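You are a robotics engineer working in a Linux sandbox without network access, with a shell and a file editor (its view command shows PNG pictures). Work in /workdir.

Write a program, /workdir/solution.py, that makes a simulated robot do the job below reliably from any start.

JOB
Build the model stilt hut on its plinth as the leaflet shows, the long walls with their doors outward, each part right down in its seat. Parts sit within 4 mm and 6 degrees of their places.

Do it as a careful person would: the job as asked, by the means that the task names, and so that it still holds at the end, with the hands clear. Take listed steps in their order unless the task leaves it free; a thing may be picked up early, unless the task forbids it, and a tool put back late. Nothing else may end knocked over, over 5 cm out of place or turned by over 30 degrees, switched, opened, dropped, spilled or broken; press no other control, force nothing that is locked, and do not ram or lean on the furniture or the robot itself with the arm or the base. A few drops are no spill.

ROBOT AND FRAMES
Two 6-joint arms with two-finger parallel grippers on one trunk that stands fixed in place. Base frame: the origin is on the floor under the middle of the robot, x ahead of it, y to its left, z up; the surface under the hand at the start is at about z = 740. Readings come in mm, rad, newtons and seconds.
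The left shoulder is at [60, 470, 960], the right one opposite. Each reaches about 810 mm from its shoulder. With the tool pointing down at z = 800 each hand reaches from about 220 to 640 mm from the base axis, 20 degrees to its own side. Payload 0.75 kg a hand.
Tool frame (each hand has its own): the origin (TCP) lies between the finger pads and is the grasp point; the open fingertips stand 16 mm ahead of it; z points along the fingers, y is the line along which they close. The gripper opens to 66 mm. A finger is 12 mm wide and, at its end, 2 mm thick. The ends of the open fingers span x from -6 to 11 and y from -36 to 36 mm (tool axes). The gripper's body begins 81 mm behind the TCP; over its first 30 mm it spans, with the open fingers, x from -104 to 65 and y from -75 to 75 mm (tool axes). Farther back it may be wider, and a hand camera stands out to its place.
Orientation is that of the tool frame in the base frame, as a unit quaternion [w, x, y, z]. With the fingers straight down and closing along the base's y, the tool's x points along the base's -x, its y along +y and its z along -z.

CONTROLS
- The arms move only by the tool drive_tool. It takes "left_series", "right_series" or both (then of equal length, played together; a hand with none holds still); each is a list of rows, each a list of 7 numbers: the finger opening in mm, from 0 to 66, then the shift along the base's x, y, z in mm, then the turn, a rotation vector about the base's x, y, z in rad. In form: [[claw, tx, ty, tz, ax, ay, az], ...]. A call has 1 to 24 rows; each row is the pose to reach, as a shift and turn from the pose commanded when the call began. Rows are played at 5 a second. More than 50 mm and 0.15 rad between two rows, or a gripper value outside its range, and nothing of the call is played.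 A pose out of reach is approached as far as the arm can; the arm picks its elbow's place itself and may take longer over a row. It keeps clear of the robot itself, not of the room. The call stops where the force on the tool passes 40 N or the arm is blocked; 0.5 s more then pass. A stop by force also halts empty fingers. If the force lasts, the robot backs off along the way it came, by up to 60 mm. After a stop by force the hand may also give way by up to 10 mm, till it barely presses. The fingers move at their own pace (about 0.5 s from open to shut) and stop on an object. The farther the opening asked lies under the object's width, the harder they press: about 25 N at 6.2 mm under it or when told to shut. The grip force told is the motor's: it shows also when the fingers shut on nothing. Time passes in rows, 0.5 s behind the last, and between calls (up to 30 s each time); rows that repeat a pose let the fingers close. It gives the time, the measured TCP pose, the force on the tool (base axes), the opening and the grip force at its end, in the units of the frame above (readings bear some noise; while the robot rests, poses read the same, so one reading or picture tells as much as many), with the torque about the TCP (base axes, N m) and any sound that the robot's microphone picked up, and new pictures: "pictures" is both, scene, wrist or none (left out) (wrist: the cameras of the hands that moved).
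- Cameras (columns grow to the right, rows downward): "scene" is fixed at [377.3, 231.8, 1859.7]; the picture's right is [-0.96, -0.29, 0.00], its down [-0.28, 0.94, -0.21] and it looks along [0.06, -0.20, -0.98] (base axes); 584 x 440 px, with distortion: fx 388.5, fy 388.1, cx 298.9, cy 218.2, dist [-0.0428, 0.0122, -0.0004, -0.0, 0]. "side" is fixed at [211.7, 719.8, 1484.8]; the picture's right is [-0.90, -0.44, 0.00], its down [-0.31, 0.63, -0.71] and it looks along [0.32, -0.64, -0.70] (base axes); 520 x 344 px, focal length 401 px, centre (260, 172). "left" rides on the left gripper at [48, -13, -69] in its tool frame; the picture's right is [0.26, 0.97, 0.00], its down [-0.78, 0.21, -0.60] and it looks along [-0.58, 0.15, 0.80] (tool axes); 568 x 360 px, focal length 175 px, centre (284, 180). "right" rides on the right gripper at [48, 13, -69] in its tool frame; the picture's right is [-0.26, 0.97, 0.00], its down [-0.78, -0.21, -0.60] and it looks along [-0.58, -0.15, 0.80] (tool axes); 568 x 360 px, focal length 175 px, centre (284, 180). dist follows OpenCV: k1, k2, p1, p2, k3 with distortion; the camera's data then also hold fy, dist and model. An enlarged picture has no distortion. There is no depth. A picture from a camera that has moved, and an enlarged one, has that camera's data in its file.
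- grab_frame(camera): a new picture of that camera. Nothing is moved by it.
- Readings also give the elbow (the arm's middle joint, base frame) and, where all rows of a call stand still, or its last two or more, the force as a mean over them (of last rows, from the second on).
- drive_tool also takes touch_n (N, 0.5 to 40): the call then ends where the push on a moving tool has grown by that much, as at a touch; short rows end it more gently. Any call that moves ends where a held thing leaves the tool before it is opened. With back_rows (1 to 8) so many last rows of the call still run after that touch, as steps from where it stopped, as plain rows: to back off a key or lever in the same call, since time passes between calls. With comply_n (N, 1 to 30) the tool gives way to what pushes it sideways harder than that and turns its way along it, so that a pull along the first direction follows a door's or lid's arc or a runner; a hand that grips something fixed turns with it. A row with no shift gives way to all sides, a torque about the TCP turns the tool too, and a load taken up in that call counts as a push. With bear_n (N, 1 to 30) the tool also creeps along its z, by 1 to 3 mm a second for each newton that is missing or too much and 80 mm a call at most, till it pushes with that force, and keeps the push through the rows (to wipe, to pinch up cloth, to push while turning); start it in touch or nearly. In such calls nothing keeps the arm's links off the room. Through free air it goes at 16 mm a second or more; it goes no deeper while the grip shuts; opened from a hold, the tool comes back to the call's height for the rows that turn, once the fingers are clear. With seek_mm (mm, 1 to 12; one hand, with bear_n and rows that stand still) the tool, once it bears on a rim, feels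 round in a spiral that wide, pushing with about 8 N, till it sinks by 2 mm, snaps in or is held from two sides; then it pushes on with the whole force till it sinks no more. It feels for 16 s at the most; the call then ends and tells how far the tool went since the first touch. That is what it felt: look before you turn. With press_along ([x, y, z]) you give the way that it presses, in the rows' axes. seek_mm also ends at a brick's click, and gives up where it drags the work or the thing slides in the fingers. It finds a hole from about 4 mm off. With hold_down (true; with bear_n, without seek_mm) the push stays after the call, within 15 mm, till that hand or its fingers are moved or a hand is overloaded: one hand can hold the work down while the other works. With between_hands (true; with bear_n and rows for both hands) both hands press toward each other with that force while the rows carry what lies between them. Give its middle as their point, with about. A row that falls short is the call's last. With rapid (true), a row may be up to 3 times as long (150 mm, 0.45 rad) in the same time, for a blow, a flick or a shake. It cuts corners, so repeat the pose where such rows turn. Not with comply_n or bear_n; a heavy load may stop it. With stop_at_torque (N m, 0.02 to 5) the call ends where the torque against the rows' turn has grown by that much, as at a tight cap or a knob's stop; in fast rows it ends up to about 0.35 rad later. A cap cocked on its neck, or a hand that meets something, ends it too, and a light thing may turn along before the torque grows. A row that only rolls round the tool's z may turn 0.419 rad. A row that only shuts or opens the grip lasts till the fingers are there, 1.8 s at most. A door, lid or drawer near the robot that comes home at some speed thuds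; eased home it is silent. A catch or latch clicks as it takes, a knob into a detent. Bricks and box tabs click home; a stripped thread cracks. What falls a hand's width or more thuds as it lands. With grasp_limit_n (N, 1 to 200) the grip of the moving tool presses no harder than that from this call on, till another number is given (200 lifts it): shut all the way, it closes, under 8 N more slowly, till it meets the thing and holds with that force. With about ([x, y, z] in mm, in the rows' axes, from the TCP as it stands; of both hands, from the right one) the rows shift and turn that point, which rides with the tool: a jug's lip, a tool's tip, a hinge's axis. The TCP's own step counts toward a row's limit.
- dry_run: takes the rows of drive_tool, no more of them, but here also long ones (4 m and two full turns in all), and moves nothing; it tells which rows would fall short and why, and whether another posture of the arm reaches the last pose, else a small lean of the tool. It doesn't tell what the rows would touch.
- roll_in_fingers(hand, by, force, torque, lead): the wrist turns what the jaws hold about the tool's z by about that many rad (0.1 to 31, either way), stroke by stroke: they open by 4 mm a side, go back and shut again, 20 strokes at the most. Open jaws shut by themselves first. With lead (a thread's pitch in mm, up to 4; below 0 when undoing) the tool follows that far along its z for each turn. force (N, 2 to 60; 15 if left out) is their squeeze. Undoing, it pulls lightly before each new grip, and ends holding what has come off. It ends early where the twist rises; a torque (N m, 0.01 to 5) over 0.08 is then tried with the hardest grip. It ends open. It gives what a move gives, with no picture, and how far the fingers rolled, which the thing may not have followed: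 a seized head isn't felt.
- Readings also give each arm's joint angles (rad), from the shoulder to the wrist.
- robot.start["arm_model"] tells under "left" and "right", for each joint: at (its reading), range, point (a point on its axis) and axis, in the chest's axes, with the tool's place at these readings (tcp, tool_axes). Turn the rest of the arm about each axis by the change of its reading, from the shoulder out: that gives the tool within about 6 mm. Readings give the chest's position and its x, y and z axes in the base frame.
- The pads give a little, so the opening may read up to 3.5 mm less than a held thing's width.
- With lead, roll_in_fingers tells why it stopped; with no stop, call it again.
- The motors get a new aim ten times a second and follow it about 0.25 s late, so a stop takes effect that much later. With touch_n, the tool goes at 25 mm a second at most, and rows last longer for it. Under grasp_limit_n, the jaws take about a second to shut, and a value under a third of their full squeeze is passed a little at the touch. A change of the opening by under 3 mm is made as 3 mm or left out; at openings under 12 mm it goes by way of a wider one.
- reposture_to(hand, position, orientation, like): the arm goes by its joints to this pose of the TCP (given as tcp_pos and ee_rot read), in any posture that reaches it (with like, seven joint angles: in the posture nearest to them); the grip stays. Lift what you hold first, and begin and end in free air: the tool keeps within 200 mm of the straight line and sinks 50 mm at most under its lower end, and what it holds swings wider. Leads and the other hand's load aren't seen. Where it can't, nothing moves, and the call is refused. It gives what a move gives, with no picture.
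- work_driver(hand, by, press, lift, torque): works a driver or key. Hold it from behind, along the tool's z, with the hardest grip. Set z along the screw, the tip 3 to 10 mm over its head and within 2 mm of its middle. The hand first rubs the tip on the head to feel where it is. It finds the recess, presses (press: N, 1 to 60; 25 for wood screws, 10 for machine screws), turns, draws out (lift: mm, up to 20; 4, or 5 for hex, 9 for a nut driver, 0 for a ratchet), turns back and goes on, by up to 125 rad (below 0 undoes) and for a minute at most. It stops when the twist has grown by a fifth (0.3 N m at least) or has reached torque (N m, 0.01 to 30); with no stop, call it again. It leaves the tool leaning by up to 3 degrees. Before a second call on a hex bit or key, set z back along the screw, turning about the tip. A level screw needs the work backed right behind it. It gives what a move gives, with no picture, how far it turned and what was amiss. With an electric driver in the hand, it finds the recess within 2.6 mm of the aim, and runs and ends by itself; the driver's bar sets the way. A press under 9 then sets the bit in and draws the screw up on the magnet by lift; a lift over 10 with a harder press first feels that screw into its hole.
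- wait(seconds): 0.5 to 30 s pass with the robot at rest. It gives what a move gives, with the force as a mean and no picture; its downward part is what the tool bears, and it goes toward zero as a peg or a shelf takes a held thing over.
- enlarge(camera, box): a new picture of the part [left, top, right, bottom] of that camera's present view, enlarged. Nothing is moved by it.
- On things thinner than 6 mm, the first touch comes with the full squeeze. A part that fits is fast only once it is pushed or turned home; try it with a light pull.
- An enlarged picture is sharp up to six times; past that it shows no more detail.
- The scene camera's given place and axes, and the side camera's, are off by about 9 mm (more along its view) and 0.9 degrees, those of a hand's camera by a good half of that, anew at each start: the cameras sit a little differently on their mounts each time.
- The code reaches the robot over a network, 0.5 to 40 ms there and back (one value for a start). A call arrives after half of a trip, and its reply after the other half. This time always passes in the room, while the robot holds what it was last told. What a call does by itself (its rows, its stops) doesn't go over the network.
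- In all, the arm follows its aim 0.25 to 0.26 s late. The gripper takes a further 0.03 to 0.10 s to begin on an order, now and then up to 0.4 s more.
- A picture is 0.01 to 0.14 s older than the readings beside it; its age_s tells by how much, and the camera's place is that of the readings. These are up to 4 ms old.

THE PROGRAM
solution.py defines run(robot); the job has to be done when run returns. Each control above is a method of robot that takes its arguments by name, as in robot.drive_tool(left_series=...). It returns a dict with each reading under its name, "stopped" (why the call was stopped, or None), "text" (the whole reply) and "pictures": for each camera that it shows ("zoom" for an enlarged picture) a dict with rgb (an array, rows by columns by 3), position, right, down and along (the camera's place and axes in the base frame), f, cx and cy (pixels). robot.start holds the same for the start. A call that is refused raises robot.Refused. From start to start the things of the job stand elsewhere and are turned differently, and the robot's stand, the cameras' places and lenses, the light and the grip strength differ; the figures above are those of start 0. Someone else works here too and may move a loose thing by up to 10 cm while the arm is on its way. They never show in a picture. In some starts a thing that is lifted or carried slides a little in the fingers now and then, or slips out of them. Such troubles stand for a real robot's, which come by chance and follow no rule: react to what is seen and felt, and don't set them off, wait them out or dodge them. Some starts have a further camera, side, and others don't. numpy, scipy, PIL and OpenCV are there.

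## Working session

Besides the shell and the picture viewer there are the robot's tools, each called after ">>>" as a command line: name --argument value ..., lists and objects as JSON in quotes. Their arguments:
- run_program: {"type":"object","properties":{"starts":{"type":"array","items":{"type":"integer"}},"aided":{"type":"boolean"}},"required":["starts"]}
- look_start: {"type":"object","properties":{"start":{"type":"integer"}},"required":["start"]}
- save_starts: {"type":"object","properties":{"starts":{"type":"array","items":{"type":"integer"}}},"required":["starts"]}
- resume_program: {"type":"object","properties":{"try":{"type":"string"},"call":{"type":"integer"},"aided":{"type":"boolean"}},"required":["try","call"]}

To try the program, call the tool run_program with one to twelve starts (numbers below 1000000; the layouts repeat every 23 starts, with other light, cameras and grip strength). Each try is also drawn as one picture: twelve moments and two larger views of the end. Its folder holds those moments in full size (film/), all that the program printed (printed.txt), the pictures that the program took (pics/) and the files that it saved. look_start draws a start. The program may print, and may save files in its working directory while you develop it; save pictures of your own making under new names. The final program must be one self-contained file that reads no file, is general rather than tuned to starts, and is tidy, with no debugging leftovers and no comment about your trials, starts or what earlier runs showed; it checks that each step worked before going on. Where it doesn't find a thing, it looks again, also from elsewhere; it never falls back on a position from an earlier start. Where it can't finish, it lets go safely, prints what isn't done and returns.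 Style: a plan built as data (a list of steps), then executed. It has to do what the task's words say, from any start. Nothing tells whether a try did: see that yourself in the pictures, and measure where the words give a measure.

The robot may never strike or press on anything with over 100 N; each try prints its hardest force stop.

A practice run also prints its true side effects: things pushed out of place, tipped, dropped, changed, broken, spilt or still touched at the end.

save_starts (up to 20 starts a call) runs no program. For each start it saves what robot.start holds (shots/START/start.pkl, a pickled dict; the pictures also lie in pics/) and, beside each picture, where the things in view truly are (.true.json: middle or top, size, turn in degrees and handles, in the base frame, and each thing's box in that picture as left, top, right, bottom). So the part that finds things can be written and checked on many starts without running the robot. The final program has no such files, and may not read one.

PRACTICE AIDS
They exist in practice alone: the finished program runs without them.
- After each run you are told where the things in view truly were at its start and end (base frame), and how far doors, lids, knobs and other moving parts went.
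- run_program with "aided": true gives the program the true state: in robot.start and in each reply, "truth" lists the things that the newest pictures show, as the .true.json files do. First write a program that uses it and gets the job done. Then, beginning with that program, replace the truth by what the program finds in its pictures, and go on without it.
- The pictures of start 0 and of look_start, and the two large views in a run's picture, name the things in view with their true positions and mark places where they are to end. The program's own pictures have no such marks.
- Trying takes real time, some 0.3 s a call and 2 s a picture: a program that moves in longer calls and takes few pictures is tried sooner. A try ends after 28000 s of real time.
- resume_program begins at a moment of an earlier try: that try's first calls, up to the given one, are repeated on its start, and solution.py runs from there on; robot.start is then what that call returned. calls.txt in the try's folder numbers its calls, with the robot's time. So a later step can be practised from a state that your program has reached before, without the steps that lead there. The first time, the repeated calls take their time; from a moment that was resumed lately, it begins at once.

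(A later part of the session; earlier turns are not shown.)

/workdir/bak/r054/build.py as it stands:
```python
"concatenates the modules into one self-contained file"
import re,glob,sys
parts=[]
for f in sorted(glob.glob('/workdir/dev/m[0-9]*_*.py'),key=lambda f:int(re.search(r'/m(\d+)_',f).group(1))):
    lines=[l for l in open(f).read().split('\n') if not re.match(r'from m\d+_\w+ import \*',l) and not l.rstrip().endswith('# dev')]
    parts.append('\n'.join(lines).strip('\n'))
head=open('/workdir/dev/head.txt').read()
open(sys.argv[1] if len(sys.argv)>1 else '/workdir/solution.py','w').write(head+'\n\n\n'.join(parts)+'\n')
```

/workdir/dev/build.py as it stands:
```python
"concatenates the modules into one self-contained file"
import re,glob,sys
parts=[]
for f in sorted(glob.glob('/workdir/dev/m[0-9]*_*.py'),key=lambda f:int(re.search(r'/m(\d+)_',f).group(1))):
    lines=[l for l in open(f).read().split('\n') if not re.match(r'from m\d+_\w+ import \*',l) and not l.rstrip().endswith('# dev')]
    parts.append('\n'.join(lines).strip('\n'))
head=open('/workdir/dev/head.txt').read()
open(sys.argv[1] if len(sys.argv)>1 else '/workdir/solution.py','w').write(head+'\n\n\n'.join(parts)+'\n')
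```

```bash
cd /workdir && cat dev/cfg.json && wc -l dev/m*.py && cat dev/runner.py && python3 dev/build.py /tmp/sol_test.py && python3 -c "
import importlib.util
s=importlib.util.spec_from_file_location('x','/tmp/sol_test.py');m=importlib.util.module_from_spec(s);s.loader.exec_module(m);print('ok')"; diff -r bak/r061 dev 2>/dev/null | grep -v '^Only' | head -150
```

```text
{}
   351 dev/m10_choose.py
   414 dev/m11_build.py
   132 dev/m1_math.py
   116 dev/m2_solid.py
   220 dev/m3_kit.py
   289 dev/m4_vision.py
   265 dev/m5_find.py
   250 dev/m6_arm.py
   263 dev/m7_site.py
   221 dev/m8_plan.py
   418 dev/m9_hand.py
  2939 total
import sys; sys.path.insert(0,'/workdir/dev')
from m11_build import *
import harness, traceback, os, json
def run(robot):
    cfg=json.load(open('/workdir/dev/cfg.json'))
    robot=harness.Counting(robot); first=0
    if robot.start['t']>0:
        first=cfg['step']; b,robot.n=harness.load(robot,'/workdir/runs/%s/ck%02d.pkl'%(cfg['run'],first))
    else: b=Builder(robot)
    robot.builder=b; robot.chaos=cfg.get('chaos')
    plan=make_plan(b)
    for i,step in list(enumerate(plan))[first:cfg.get('last',99)]:
        harness.save(robot,(b,robot.n),'ck%02d.pkl'%i); note('STEP',i,step.title.replace(' ','_')[-12:],'call',robot.n)
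        try:
            if not carry_out(b,step): note('TROUBLE gave up'); print('gave up',step.title); carry_out(b,plan[-1]); break
        except Exception: note(traceback.format_exc()); print('crash'); break
ok
diff -r bak/r061/m10_choose.py dev/m10_choose.py
236c236
<         """The best free place for what a hand holds."""
---
>         """The best free place for what a hand holds; it is put down on an edge only if it can't be laid flat."""
238,246c238,247
<         for rest in RESTS[part.name]:
<             places = self.free_places(part, rest)[:400]
<             costs = rate_tools(hand, relief, places @ inverse(part.local), np.full(len(places), hand.width + 9), 45, 10.0)[0]
<             costs += 3 * (rest is not STANDING) + self.brink(part, places) + np.linalg.norm(places[:, :2, 3] - part.middle[:2], axis=1) / 200
<             options.append((costs.min(), places[costs.argmin()]))
<         cost, place = min(options, key=lambda option: option[0])
<         if np.isinf(cost):
<             raise Trouble(f"there is no place to put the {part.name} down")
<         return place
---
>         for tilt in np.array([0, 12, -12, 25, -25, 45, -45]) * DEG:
>             for rest in RESTS[part.name]:
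>                 tilted = rest @ pose(0 * UP, rot(tilt * part.local[1, :3]))
>                 places = self.free_places(part, raised(tilted, TABLE_Z - apply(tilted, part.shape.corners)[:, 2].min()))[:400]
>                 costs = rate_tools(hand, relief, places @ inverse(part.local), np.full(len(places), hand.width + 9), 45, 10.0)[0]
>                 costs += 3 * (rest is not STANDING) + self.brink(part, places) + np.linalg.norm(places[:, :2, 3] - part.middle[:2], axis=1) / 200
>                 options += [(costs.min(), places[costs.argmin()])] if np.isfinite(costs).any() else []
>             if options:
>                 return min(options, key=lambda option: option[0])[1]
>         raise Trouble(f"there is no place to put the {part.name} down")
diff -r bak/r061/m11_build.py dev/m11_build.py
349a350,351
>                 for part in self.due()[1]:
>                     part.sure = False
diff -r bak/r061/m5_find.py dev/m5_find.py
76c76,77
<     deepest = dips.reshape(-1, 24).max(1)[in_view.reshape(-1, 24).all(1)]
---
>     spans = np.linalg.norm(pixels[23::24] - pixels[::24], axis=1) * in_view.reshape(-1, 24).all(1)
>     deepest = dips.reshape(-1, 24).max(1)[spans > max(np.sort(spans)[-17], 10)]
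78c79
<     return len(deepest) > 8 and (np.median(deepest) > 0.045) != top
---
>     return len(deepest) > 8 and (np.median(deepest) > 0.035) != top
diff -r bak/r061/m7_site.py dev/m7_site.py
15a16,21
> def lengthwise(body, shift):
>     """Covariance, in a body's own axes, of sliding on a level surface the way that its outline changes least."""
>     way = np.eye(6)[(np.ptp(body.shape.corners, axis=0) * (abs(body.world[2, :3]) < 0.7)).argmax()]
>     return np.outer(way, way) * shift ** 2
> 
> 
diff -r bak/r061/m9_hand.py dev/m9_hand.py
245,248c245,249
<         level, askew = planar(part, doubt, 1.2 * doubt), planar(part, doubt, 1.2 * doubt, 0.7 * doubt, 1.3 * doubt)
<         if part.parent is not None:
<             level, askew = spread(0.7, 0.7), spread(0.7, 0.7, 0.3, doubt)
<         part.support = self.look(point, part, level, askew)
---
>         doubts = spread(0.7, 0.7), spread(0.7, 0.7, 0.3, doubt)
>         if part.parent is None:
>             doubts = (planar(part, doubt, 1.2 * doubt), planar(part, 1.5, 1.5) + lengthwise(part, 20),
>                       planar(part, doubt, 1.2 * doubt, 0.7 * doubt, 1.3 * doubt))
>         part.support = self.look(point, part, *doubts)
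344c345
<         self.check_hold((0.1, 0.2), (4, 10))
---
>         self.check_hold((0.1, 0.2), (4, 10), (12, 3))
```

```bash
cd /workdir && cat dev/m1_math.py dev/m2_solid.py dev/m3_kit.py
```

```text
import collections
import functools
import itertools
import math

import cv2
import numpy as np
from scipy.spatial import ConvexHull
from scipy.spatial.transform import Rotation

# ---------------------------------------------------------------- poses

UP = np.array([0.0, 0.0, 1.0])
DEG = math.pi / 180


def rot(vector):
    return cv2.Rodrigues(np.asarray(vector, float))[0]


def rot_y(angle):
    c, s = math.cos(angle), math.sin(angle)
    return np.array([[c, 0, s], [0, 1.0, 0], [-s, 0, c]])


def rot_z(angle):
    c, s = math.cos(angle), math.sin(angle)
    return np.array([[c, -s, 0], [s, c, 0], [0, 0, 1.0]])


def rot_vector(matrix):
    return Rotation.from_matrix(matrix).as_rotvec()


def pose(position=(0, 0, 0), rotation=np.eye(3)):
    m = np.eye(4)
    m[:3, :3], m[:3, 3] = rotation, position
    return m


def upright(x, y, z, yaw=0.0):
    return pose((x, y, z), rot_z(yaw))


def inverse(m):
    return pose(-m[:3, :3].T @ m[:3, 3], m[:3, :3].T)


def apply(m, points):
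    return np.asarray(points, float) @ m[:3, :3].T + m[:3, 3]


def placed(poses, points):
    """Points in each of many poses."""
    return points @ poses[..., :3, :3].swapaxes(-1, -2) + poses[..., None, :3, 3]


def shifted(m, shift):
    return pose(m[:3, 3] + shift, m[:3, :3])


def nudge(twist):
    return pose(twist[:3], rot(twist[3:]))


def twist_between(a, b):
    """The twist, in a's own axes, that takes pose a to pose b."""
    d = inverse(a) @ b
    return np.r_[d[:3, 3], rot_vector(d[:3, :3])]


def gap_between(a, b):
    """The shift and turn, in base axes, that take pose a to pose b."""
    return np.r_[b[:3, 3] - a[:3, 3], rot_vector(b[:3, :3] @ a[:3, :3].T)]


def blend(a, b, share):
    gap = gap_between(a, b) * share
    return pose(a[:3, 3] + gap[:3], rot(gap[3:]) @ a[:3, :3])


def yaw_of(m):
    return math.atan2(m[1, 0] - m[0, 1], m[0, 0] + m[1, 1])


def lean_of(m):
    return math.acos(min(1.0, max(-1.0, m[2, 2])))


def wrap(angle):
    return (angle + math.pi) % (2 * math.pi) - math.pi


def norm(v):
    return float(np.linalg.norm(v))


def unit(v):
    return v / (np.linalg.norm(v, axis=-1, keepdims=True) + 1e-12)


def spread(shift, turn, rise=None, lean=None):
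    """Covariance of a pose: sideways mm, degrees about z, mm along z, degrees of lean."""
    rise = shift if rise is None else rise
    lean = turn if lean is None else lean
    return np.diag(np.square([shift, shift, rise, lean * DEG, lean * DEG, turn * DEG]))


def carried(covariance, m):
    """The covariance of a pose, given in the axes of a frame that lies at m in it."""
    adjoint = np.kron(np.eye(2), m[:3, :3])
    adjoint[:3, 3:] = np.cross(m[:3, 3], m[:3, :3].T).T
    return adjoint @ covariance @ adjoint.T


class Frame:
    """A pose that rides on another."""

    def __init__(self, local, parent=None):
        self.local, self.parent = local, parent

    @property
    def world(self):
        return self.local if self.parent is None else self.parent.world @ self.local

    def rides_on(self, other):
        return self is other or (self.parent is not None and self.parent.rides_on(other))

    def attach(self, parent):
        world = self.world
        self.parent = parent
        self.local = world if parent is None else inverse(parent.world) @ world
from m1_math import *
# ---------------------------------------------------------------- shapes

COLOURS = dict(
    table=(165, 172, 176), sand=(210, 186, 139), water=(121, 172, 190), peg=(201, 163, 115),
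    dark=(77, 60, 51), deck=(186, 145, 95), rack=(172, 128, 90), wall=(128, 90, 65),
    rib=(160, 120, 80), white=(237, 234, 232), red=(167, 79, 54), blue=(62, 115, 160),
    green=(55, 125, 70), pane=(70, 80, 92), frame=(150, 62, 58), hole=(48, 38, 26), black=(30, 29, 30),
    paper=(190, 187, 180), shaded=(160, 158, 156))
MATERIALS = list(COLOURS)
UNKNOWN = -1


class Solid:
    """A convex body skinned over rings of corners; of a round one only the outline shows, and a thin one is given a berth."""

    def __init__(self, rings, material, round_=False, paint=False, drawn=True, berth=0.0):
        rings = np.asarray(rings, float)
        k, n = rings.shape[:2]
        self.corners = rings.reshape(-1, 3)
        self.material, self.paint, self.round, self.berth = MATERIALS.index(material), paint, round_, berth
        self.middle = self.corners.mean(0)
        self.radius = np.linalg.norm(self.corners - self.middle, axis=1).max()
        after = np.roll(rings, -1, axis=1)
        sides = np.cross(after[1:] - rings[:-1], rings[1:] - after[:-1]).reshape(-1, 3)
        caps = [np.cross(rings[i], after[i]).sum(0) for i in (0, -1)]
        anchors = np.vstack([(rings[1:] + rings[:-1] + after[1:] + after[:-1]).reshape(-1, 3) / 4,
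                             rings[0].mean(0), rings[-1].mean(0)])
        normals = unit(np.vstack([sides, caps]))
        self.normals = normals * np.sign(((anchors - self.middle) * normals).sum(1))[:, None]
        self.offsets = (self.normals * anchors).sum(1)
        bottom, top, edges = (k - 1) * n, (k - 1) * n + 1, []
        for i, j in itertools.product(range(k), range(n)):
            below = bottom if i == 0 else (i - 1) * n + j
            above = top if i == k - 1 else i * n + j
            if not paint:
                edges.append((rings[i, j], after[i, j], below, above, round_ and 0 < i < k - 1))
                if i < k - 1:
                    edges.append((rings[i, j], rings[i + 1, j], i * n + (j - 1) % n, above, round_))
            elif i == k - 1:
                edges.append((rings[i, j], after[i, j], top, top, False))
        self.edges = [(a, b, self.normals[f], self.normals[g], soft) for a, b, f, g, soft in edges if drawn]


def ring(outline, z):
    return [(x, y, z) for x, y in outline]


def rectangle(x0, x1, y0, y1):
    return [(x0, y0), (x1, y0), (x1, y1), (x0, y1)]


def circle(x, y, diameter, sides=20):
    angles = (np.arange(sides) + 0.5) * 2 * math.pi / sides
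    radius = diameter / (1 + math.cos(math.pi / sides))
    return np.c_[x + radius * np.cos(angles), y + radius * np.sin(angles)]


def box(x0, x1, y0, y1, z0, z1, material, **kind):
    outline = rectangle(x0, x1, y0, y1)
    return Solid([ring(outline, z0), ring(outline, z1)], material, **kind)


def turned(x, y, profile, material):
    return Solid([ring(circle(x, y, d), z) for z, d in profile], material, round_=True)


def patch(outline, z, material):
    return Solid([ring(outline, z - 0.02), ring(outline, z + 0.03)], material, paint=True)


def panel(axis, at, a0, a1, z0, z1, material, layer=1):
    """A painted rectangle on the upright face that lies at this x (axis 0) or y (axis 1)."""
    rings = [[(d, a, z) if axis == 0 else (a, d, z) for a, z in rectangle(a0, a1, z0, z1)]
             for d in (at, at + math.copysign(0.03 * layer, at))]
    return Solid(rings, material, paint=True)


class Shape:
    """Solids together, with their edges cut into short pieces."""

    def __init__(self, solids):
        self.solids = solids
        corners = np.vstack([s.corners for s in solids])
        self.low, self.high = corners.min(0), corners.max(0)
        self.middle = (self.low + self.high) / 2
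        self.radius = norm(self.high - self.low) / 2
        self.corners, self.core = corners, solids[0].middle
        massive = [s for s in solids if not s.paint]
        self.centre = np.average([s.middle for s in massive], 0, [ConvexHull(s.corners).volume for s in massive])
        self.hull = ConvexHull(np.vstack([s.corners for s in massive])).equations
        edges = [(i, *e) for i, s in enumerate(solids) for e in s.edges]
        self.drawn = bool(edges)
        if edges:
            owner, self.first, self.last, left, right, soft = (np.array(c) for c in zip(*edges))
            cuts = np.ceil(np.linalg.norm(self.last - self.first, axis=1) / 8 + 1e-6).astype(int)
            self.edge = np.repeat(np.arange(len(edges)), cuts)
            self.share = np.concatenate([np.arange(c) / c for c in cuts])
            self.step = ((self.last - self.first) / cuts[:, None])[self.edge]
            self.start = self.first[self.edge] + self.share[:, None] * (self.last - self.first)[self.edge]
            self.owner, self.left, self.right, self.soft = (a[self.edge] for a in (owner, left, right, soft))


class Body(Frame):
    def __init__(self, name, shape, local, parent=None, tumbled=False):
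        super().__init__(local, parent)
        self.name, self.shape, self.home = name, shape, local
        self.sure, self.tumbled, self.support, self.vote = True, tumbled, 0.0, 0.0

    @property
    def corners(self):
        return apply(self.world, self.shape.corners)

    @property
    def middle(self):
        return apply(self.world, self.shape.middle)
from m2_solid import *
# ---------------------------------------------------------------- the kit (mm; each part stands on z = 0)

TABLE_Z = 740.0
PLINTH_TOP, SOCKET_DEPTH = 24.1, 18.0
HUT_X, HUT_Y = -4.5, 27.5
SPAN, HALF_BAY, RAIL_X = 42.1, 28.6, 79.3
STILT_TOP, BEAM_TOP, DECK_TOP, WALL_TOP, RIB_TOP = 66.0, 13.7, 7.7, 49.8, 46.0
FLAG_SOCKET = (-87.6, -80.8)
BOAT_PEGS, STAIR_PEGS = [(39.9, -70.6), (71.9, -70.6)], [(-24.6, -42.7), (-24.6, -70.8)]
STAIRS_AT = (-24.6, -62.8)
BOTH = (-1, 1)


def peg(x, y, foot, top):
    return turned(x, y, [(foot, 8.0), (top - 2.3, 8.0), (top, 5.3)], "peg")


def hole(x, y, z, diameter):
    return patch(circle(x, y, diameter), z + 0.02, "hole")


def plinth_solids():
    shore = [(110, 12.5), (83.2, -0.1), (57.2, -32.5), (13.45, -44.8), (-6, -73.2), (0.8, -102.5)]
    sockets = [(HUT_X + i * SPAN, HUT_Y + j * SPAN) for i in BOTH for j in BOTH] + [FLAG_SOCKET]
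    return ([box(-110, 110, -102.5, 102.5, 0, PLINTH_TOP, "sand")]
            + [patch([(110, -102.5)] + bay, PLINTH_TOP, "water") for bay in (shore[:3], shore[2:])]
            + [hole(x, y, PLINTH_TOP, 14.5) for x, y in sockets]
            + [peg(x, y, PLINTH_TOP, PLINTH_TOP + 7) for x, y in BOAT_PEGS + STAIR_PEGS])


def stilt_solids():
    return [turned(0, 0, [(0, 11.2), (2.3, 13.9), (STILT_TOP, 13.9)], "dark"), peg(0, 0, STILT_TOP, 77)]


def beam_solids():
    return ([box(-8.95, 8.95, -56.6, 56.6, 0, BEAM_TOP, "dark")] + [hole(0, s * SPAN, BEAM_TOP, 8.7) for s in BOTH]
            + [peg(0, s * HALF_BAY, BEAM_TOP, 29.4) for s in BOTH])


def deck_solids():
    return ([box(-88.2, 88.2, -28.15, 28.15, 0, DECK_TOP, "deck")] + [hole(s * SPAN, 0, DECK_TOP, 8.7) for s in BOTH]
            + [peg(s * RAIL_X, 0, DECK_TOP, 15.05) for s in BOTH])


def wall_solids():
    face = 7.05
    solids = [box(-53.9, 53.9, -face, face, 0, WALL_TOP, "wall"),
              panel(1, -face, -9.8, 9.8, 0.4, 39.4, "white"), panel(1, -face, -7.4, 7.4, 0.4, 36.9, "frame", 2)]
    for s in BOTH:
        solids += [peg(s * HALF_BAY, 0, WALL_TOP, 57.3),
                   box(s * 30.7, s * 34.4, face, 10.55, 0, RIB_TOP, "rib"),
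                   box(s * 49.85, s * 53.3, face, 10.55, 0, RIB_TOP, "rib"),
                   panel(1, -face, s * 18.4, s * 45.5, 17.1, 37.8, "frame"),
                   panel(1, -face, s * 24.7, s * 39.15, 17.1, 37.8, "white", 2),
                   panel(1, -face, s * 26.6, s * 37.25, 19.0, 35.9, "pane", 3)]
    return solids


def end_solids():
    return [box(-6.95, 6.95, -20.65, 20.65, 0, 49, "white")] + [panel(0, s * 6.95, -9, 9, 17.2, 37.3, "frame") for s in BOTH]


def railing_solids():
    posts = [box(-2.25, 2.25, y - 2.25, y + 2.25, 7.6, 24.1, "shaded") for y in (0, 17.1, -17.1, 40.3, -40.3, 52.4, -52.4)]
    return ([box(-5.85, 5.85, -55, 55, 24.1, 31.8, "white"), box(-8, 8, -55, 55, 0, 7.6, "shaded")]
            + [hole(0, s * HALF_BAY, 7.6, 8.7) for s in BOTH] + posts)


def roof_solids():
    gable = [(-47.2, 0), (47.2, 0), (47.2, 8.7), (6.8, 33.9), (-6.8, 33.9), (-47.2, 8.7)]
    return [Solid([[(s * 27.85, y, z) for y, z in gable] for s in BOTH], "red"), box(-27.6, 27.6, -6.8, 6.8, 33.9, 44.4, "red")]


def boat_solids():
    side = [(1, 0), (0.74, 0.68), (0.44, 1), (-0.44, 1), (-0.74, 0.68)]
    hull = [(s * 45.9 * a, s * 13 * b) for s in BOTH for a, b in side]
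    return [Solid([ring(hull, 0), ring(hull, 14.1)], "blue", round_=True), box(-13.8, 13.8, -7.8, 7.8, 14.1, 23.2, "white")]


def stairs_solids():
    return [box(-15, 15, -30.2 + 8.66 * i, 30.2, 9.87 * i, 9.87 * (i + 1), "deck") for i in range(7)]


def flag_solids():
    pennant = Solid([[(-3, s, 93.4), (-3, s, 109), (-29.9, s, 101.2)] for s in BOTH], "green", berth=2.5)
    return [turned(0, 0, [(0, 11.2), (2.3, 13.8), (60.6, 13.8), (68.9, 6.6)], "white"), turned(0, 0, [(68.9, 6.6), (111.9, 6.6)], "white"), pennant]


def rack_solids():
    return [box(-110.25, 110.25, -22.05, 22.05, 0, 17.7, "rack")] + [hole(46 * i, 0, 17.7, 15.7) for i in range(-2, 3)]


def leaflet_solids():
    board = [(0, 2.5), (3, 0.5), (153, 259), (150, 261)]
    return [Solid([[(x, s * 212, z) for x, z in board] for s in BOTH], "paper")]


def table_solids():
    return [box(-300, 300, -600, 600, -25, 0, "table")]


SHAPES = {name: Shape(make()) for name, make in dict(
    plinth=plinth_solids, rack=rack_solids, stilt=stilt_solids, beam=beam_solids, deck=deck_solids, wall=wall_solids,
    end=end_solids, railing=railing_solids, roof=roof_solids, boat=boat_solids, stairs=stairs_solids,
    flag=flag_solids, leaflet=leaflet_solids, table=table_solids).items()}
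TWOFOLD = {"rack", "stilt", "beam", "deck", "end", "railing", "roof", "boat"}
KIT = dict(deck=2, roof=2, beam=2, wall=2, stairs=1, boat=1, railing=2, end=2, flag=1, stilt=4)
RACK_FLOOR = 4.0
SIDES, ENDS, TOP = [(1, 0, 0), (-1, 0, 0)], [(0, 1, 0), (0, -1, 0)], [(0, 0, 1)]
OTHER_FACES = dict(
    stilt=SIDES[:1], flag=[(math.cos(a * DEG), math.sin(a * DEG), 0) for a in (-101, -54, 0, 54, 101)], beam=SIDES + ENDS,
    deck=[(0, 0.3, 1)], wall=ENDS + SIDES, end=SIDES + ENDS + TOP, railing=SIDES + ENDS + TOP, boat=ENDS + TOP,
    roof=SIDES + [(0, 1, 1), (0, -1, 1)], stairs=SIDES + [(0, 1, 0), (0, -1, 1)])


def resting(shape, down):
    """The pose in which a shape rests on the table, on the firm face of its hull that looks most nearly this way."""
    normals, offsets = shape.hull[:, :3], shape.hull[:, 3]
    feet = shape.centre - normals * (normals @ shape.centre + offsets)[:, None]
    firm = shape.hull[(feet @ normals.T + offsets).max(1) < 0.01]
    face = firm[np.argmax(firm[:, :3] @ down)]
    return pose((0, 0, TABLE_Z - face[3]), Rotation.align_vectors([-UP], [face[:3]])[0].as_matrix())


STANDING = upright(0, 0, TABLE_Z)
RESTS = {kind: [STANDING] + [resting(SHAPES[kind], down) for down in faces] for kind, faces in OTHER_FACES.items()}


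class Seat:
    """A part's place on the plinth, how deep it sinks into it, and the seats that guide it at points (x, y).

    On its way down the part passes gates: a height and the play along x and y there. A part that would
    tip its neighbours if the hand took it all the way is left to slide home from some height."""

    def __init__(self, label, kind, x, y, z, depth, guides=(), yaw=0.0):
        self.label, self.kind, self.depth, self.guides = label, kind, depth, guides
        self.place, self.part, self.spare = upright(x, y, z, yaw), None, min(depth - 4.5, 38.0)
        self.tippy, self.push = kind == "railing", dict(railing=3.0, end=4.0).get(kind, 6.5)
        self.slide = dict(railing=2.5, end=20.0).get(kind, 0.0)
        self.gates = [(depth, (9.0, 0.9)), (RIB_TOP, (0.8, 9.0))] if kind == "end" else [(depth, (1.4, 1.4))]
        self.top = max(s.corners[:, 2].max() for s in SHAPES[kind].solids if (s.corners[:, :2].min(0) * s.corners[:, :2].max(0) < 0).all())
        turns = 24 if kind == "stilt" else 2 if kind in TWOFOLD else 1
        self.variants = [self.place @ upright(0, 0, 0, 2 * math.pi * i / turns) for i in range(turns)]


def leaflet_stages():
    """The seats, grouped and ordered as the leaflet's steps."""
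    across, along = {-1: "left", 1: "right"}, {-1: "front", 1: "back"}
    foot = PLINTH_TOP - SOCKET_DEPTH
    floor = foot + STILT_TOP + BEAM_TOP + DECK_TOP
    at = lambda x, y: (HUT_X + x, HUT_Y + y)
    stilts = {(i, j): Seat(f"{along[j]} {across[i]} stilt", "stilt", *at(i * SPAN, j * SPAN), foot, SOCKET_DEPTH)
              for i in BOTH for j in BOTH}
    beams = {i: Seat(f"{across[i]} beam", "beam", *at(i * SPAN, 0), foot + STILT_TOP, 11.0,
                     [(stilts[i, j], at(i * SPAN, j * SPAN)) for j in BOTH]) for i in BOTH}
    on_beams = lambda j: [(beams[i], at(i * SPAN, j * HALF_BAY)) for i in BOTH]
    decks = {j: Seat(f"{along[j]} deck board", "deck", *at(0, j * HALF_BAY), floor - DECK_TOP, 15.7, on_beams(j)) for j in BOTH}
    walls = {j: Seat(f"{along[j]} long wall", "wall", *at(0, j * HALF_BAY), floor, 8.0, on_beams(j), (j + 1) * math.pi / 2)
             for j in BOTH}
    between = lambda guides, x: [(guides[j], at(x, j * HALF_BAY)) for j in BOTH]
    ends = [Seat(f"{across[i]} end wall", "end", *at(i * SPAN, 0), floor, WALL_TOP, between(walls, i * SPAN)) for i in BOTH]
    railings = [Seat(f"{across[i]} railing", "railing", *at(i * RAIL_X, 0), floor, 7.35, between(decks, i * RAIL_X)) for i in BOTH]
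    roofs = [Seat(f"{across[i]} roof half", "roof", *at(i * HALF_BAY, 0), floor + WALL_TOP, 7.5, between(walls, i * HALF_BAY))
             for i in BOTH]
    yard = [Seat("boat", "boat", *np.mean(BOAT_PEGS, 0), PLINTH_TOP, 7.0), Seat("stairs", "stairs", *STAIRS_AT, PLINTH_TOP, 7.0)]
    flag = [Seat("flagpole", "flag", *FLAG_SOCKET, foot, SOCKET_DEPTH)]
    return [list(stilts.values()), list(beams.values()), list(decks.values()), list(walls.values()), ends, railings, roofs, yard, flag]


CLEARING = Shape([box(-110, 110, -110, 110, 0, 50, "table", drawn=False)])
SWEPT = Shape([box(-120, 120, -113, 113, 0, 50, "table", drawn=False)])
HANDOVER = Body("handover", Shape([box(250, 420, -130, 130, 0, 50, "table", drawn=False)]), STANDING)
PLATFORM = Body("platform", Shape([box(-300, 195, -620, 620, 700, 838, "black", drawn=False)]), np.eye(4))


class Relief:
    """The height of all that stands on the table, on a grid of millimetres."""

    def __init__(self, bodies, low=(100, -760), size=(880, 1520)):
        self.low, self.grown = np.array(low), {0: np.full(size, TABLE_Z, np.float32)}
        for body in bodies:
            world = body.world
            for solid in body.shape.solids:
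                if not solid.paint:
                    self.raise_by(solid, world)

    def raise_by(self, solid, world):
        corners, height = apply(world, solid.corners)[:, :2] - self.low, self.grown[0]
        ends = corners.min(0) - solid.berth, corners.max(0) + 1 + solid.berth
        first, last = (np.clip(np.rint(end), 0, height.shape).astype(int) for end in ends)
        x, y = np.meshgrid(*(np.arange(a, b, dtype=np.float32) + c for a, b, c in zip(first, last, self.low)), indexing="ij")
        top, bottom = np.full(x.shape, np.inf), np.full(x.shape, -np.inf)
        normals = solid.normals @ world[:3, :3].T
        for normal, offset in zip(normals, solid.offsets + solid.berth * np.hypot(normals[:, 0], normals[:, 1])):
            level = (offset + normal @ world[:3, 3] - normal[0] * x - normal[1] * y) / math.copysign(max(abs(normal[2]), 1e-6), normal[2])
            top, bottom = (np.minimum(top, level), bottom) if math.copysign(1, normal[2]) > 0 else (top, np.maximum(bottom, level))
        cells = height[first[0]:last[0], first[1]:last[1]]
        cells[top >= bottom] = np.maximum(cells, top)[top >= bottom]

    def heights(self, points, margin):
        """The greatest height within a margin round each point."""
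        pitch = 1 if margin < 9 else 4
        if margin not in self.grown:
            cells = cv2.dilate(self.grown[0], np.ones((pitch, pitch)))[pitch // 2::pitch, pitch // 2::pitch]
            self.grown[margin] = cv2.dilate(cells, cv2.getStructuringElement(cv2.MORPH_ELLIPSE, (2 * (margin // pitch) + 1,) * 2))
        height = self.grown[margin]
        x, y = (np.clip(((points[..., i] - self.low[i] + 0.5) / pitch).astype(np.int32), 0, height.shape[i] - 1) for i in (0, 1))
        return height[x, y]

    def lift(self, points, margin, over):
        """By how much each cloud of points has to rise to keep a margin sideways and another one upward."""
        return (self.heights(points, margin) + over - points[..., 2]).max(-1)

    def overhang(self, shape, place):
        """How far the weight of a shape at a place hangs outside the points at which it is borne."""
        points = apply(place, shape.start)
        gaps = points[:, 2] - self.heights(points, 4)
        borne = cv2.convexHull(points[gaps < max(gaps.min(), 0) + 5, :2].astype(np.float32))
        return max(-cv2.pointPolygonTest(borne, apply(place, shape.centre)[:2].tolist(), True), 0)
```

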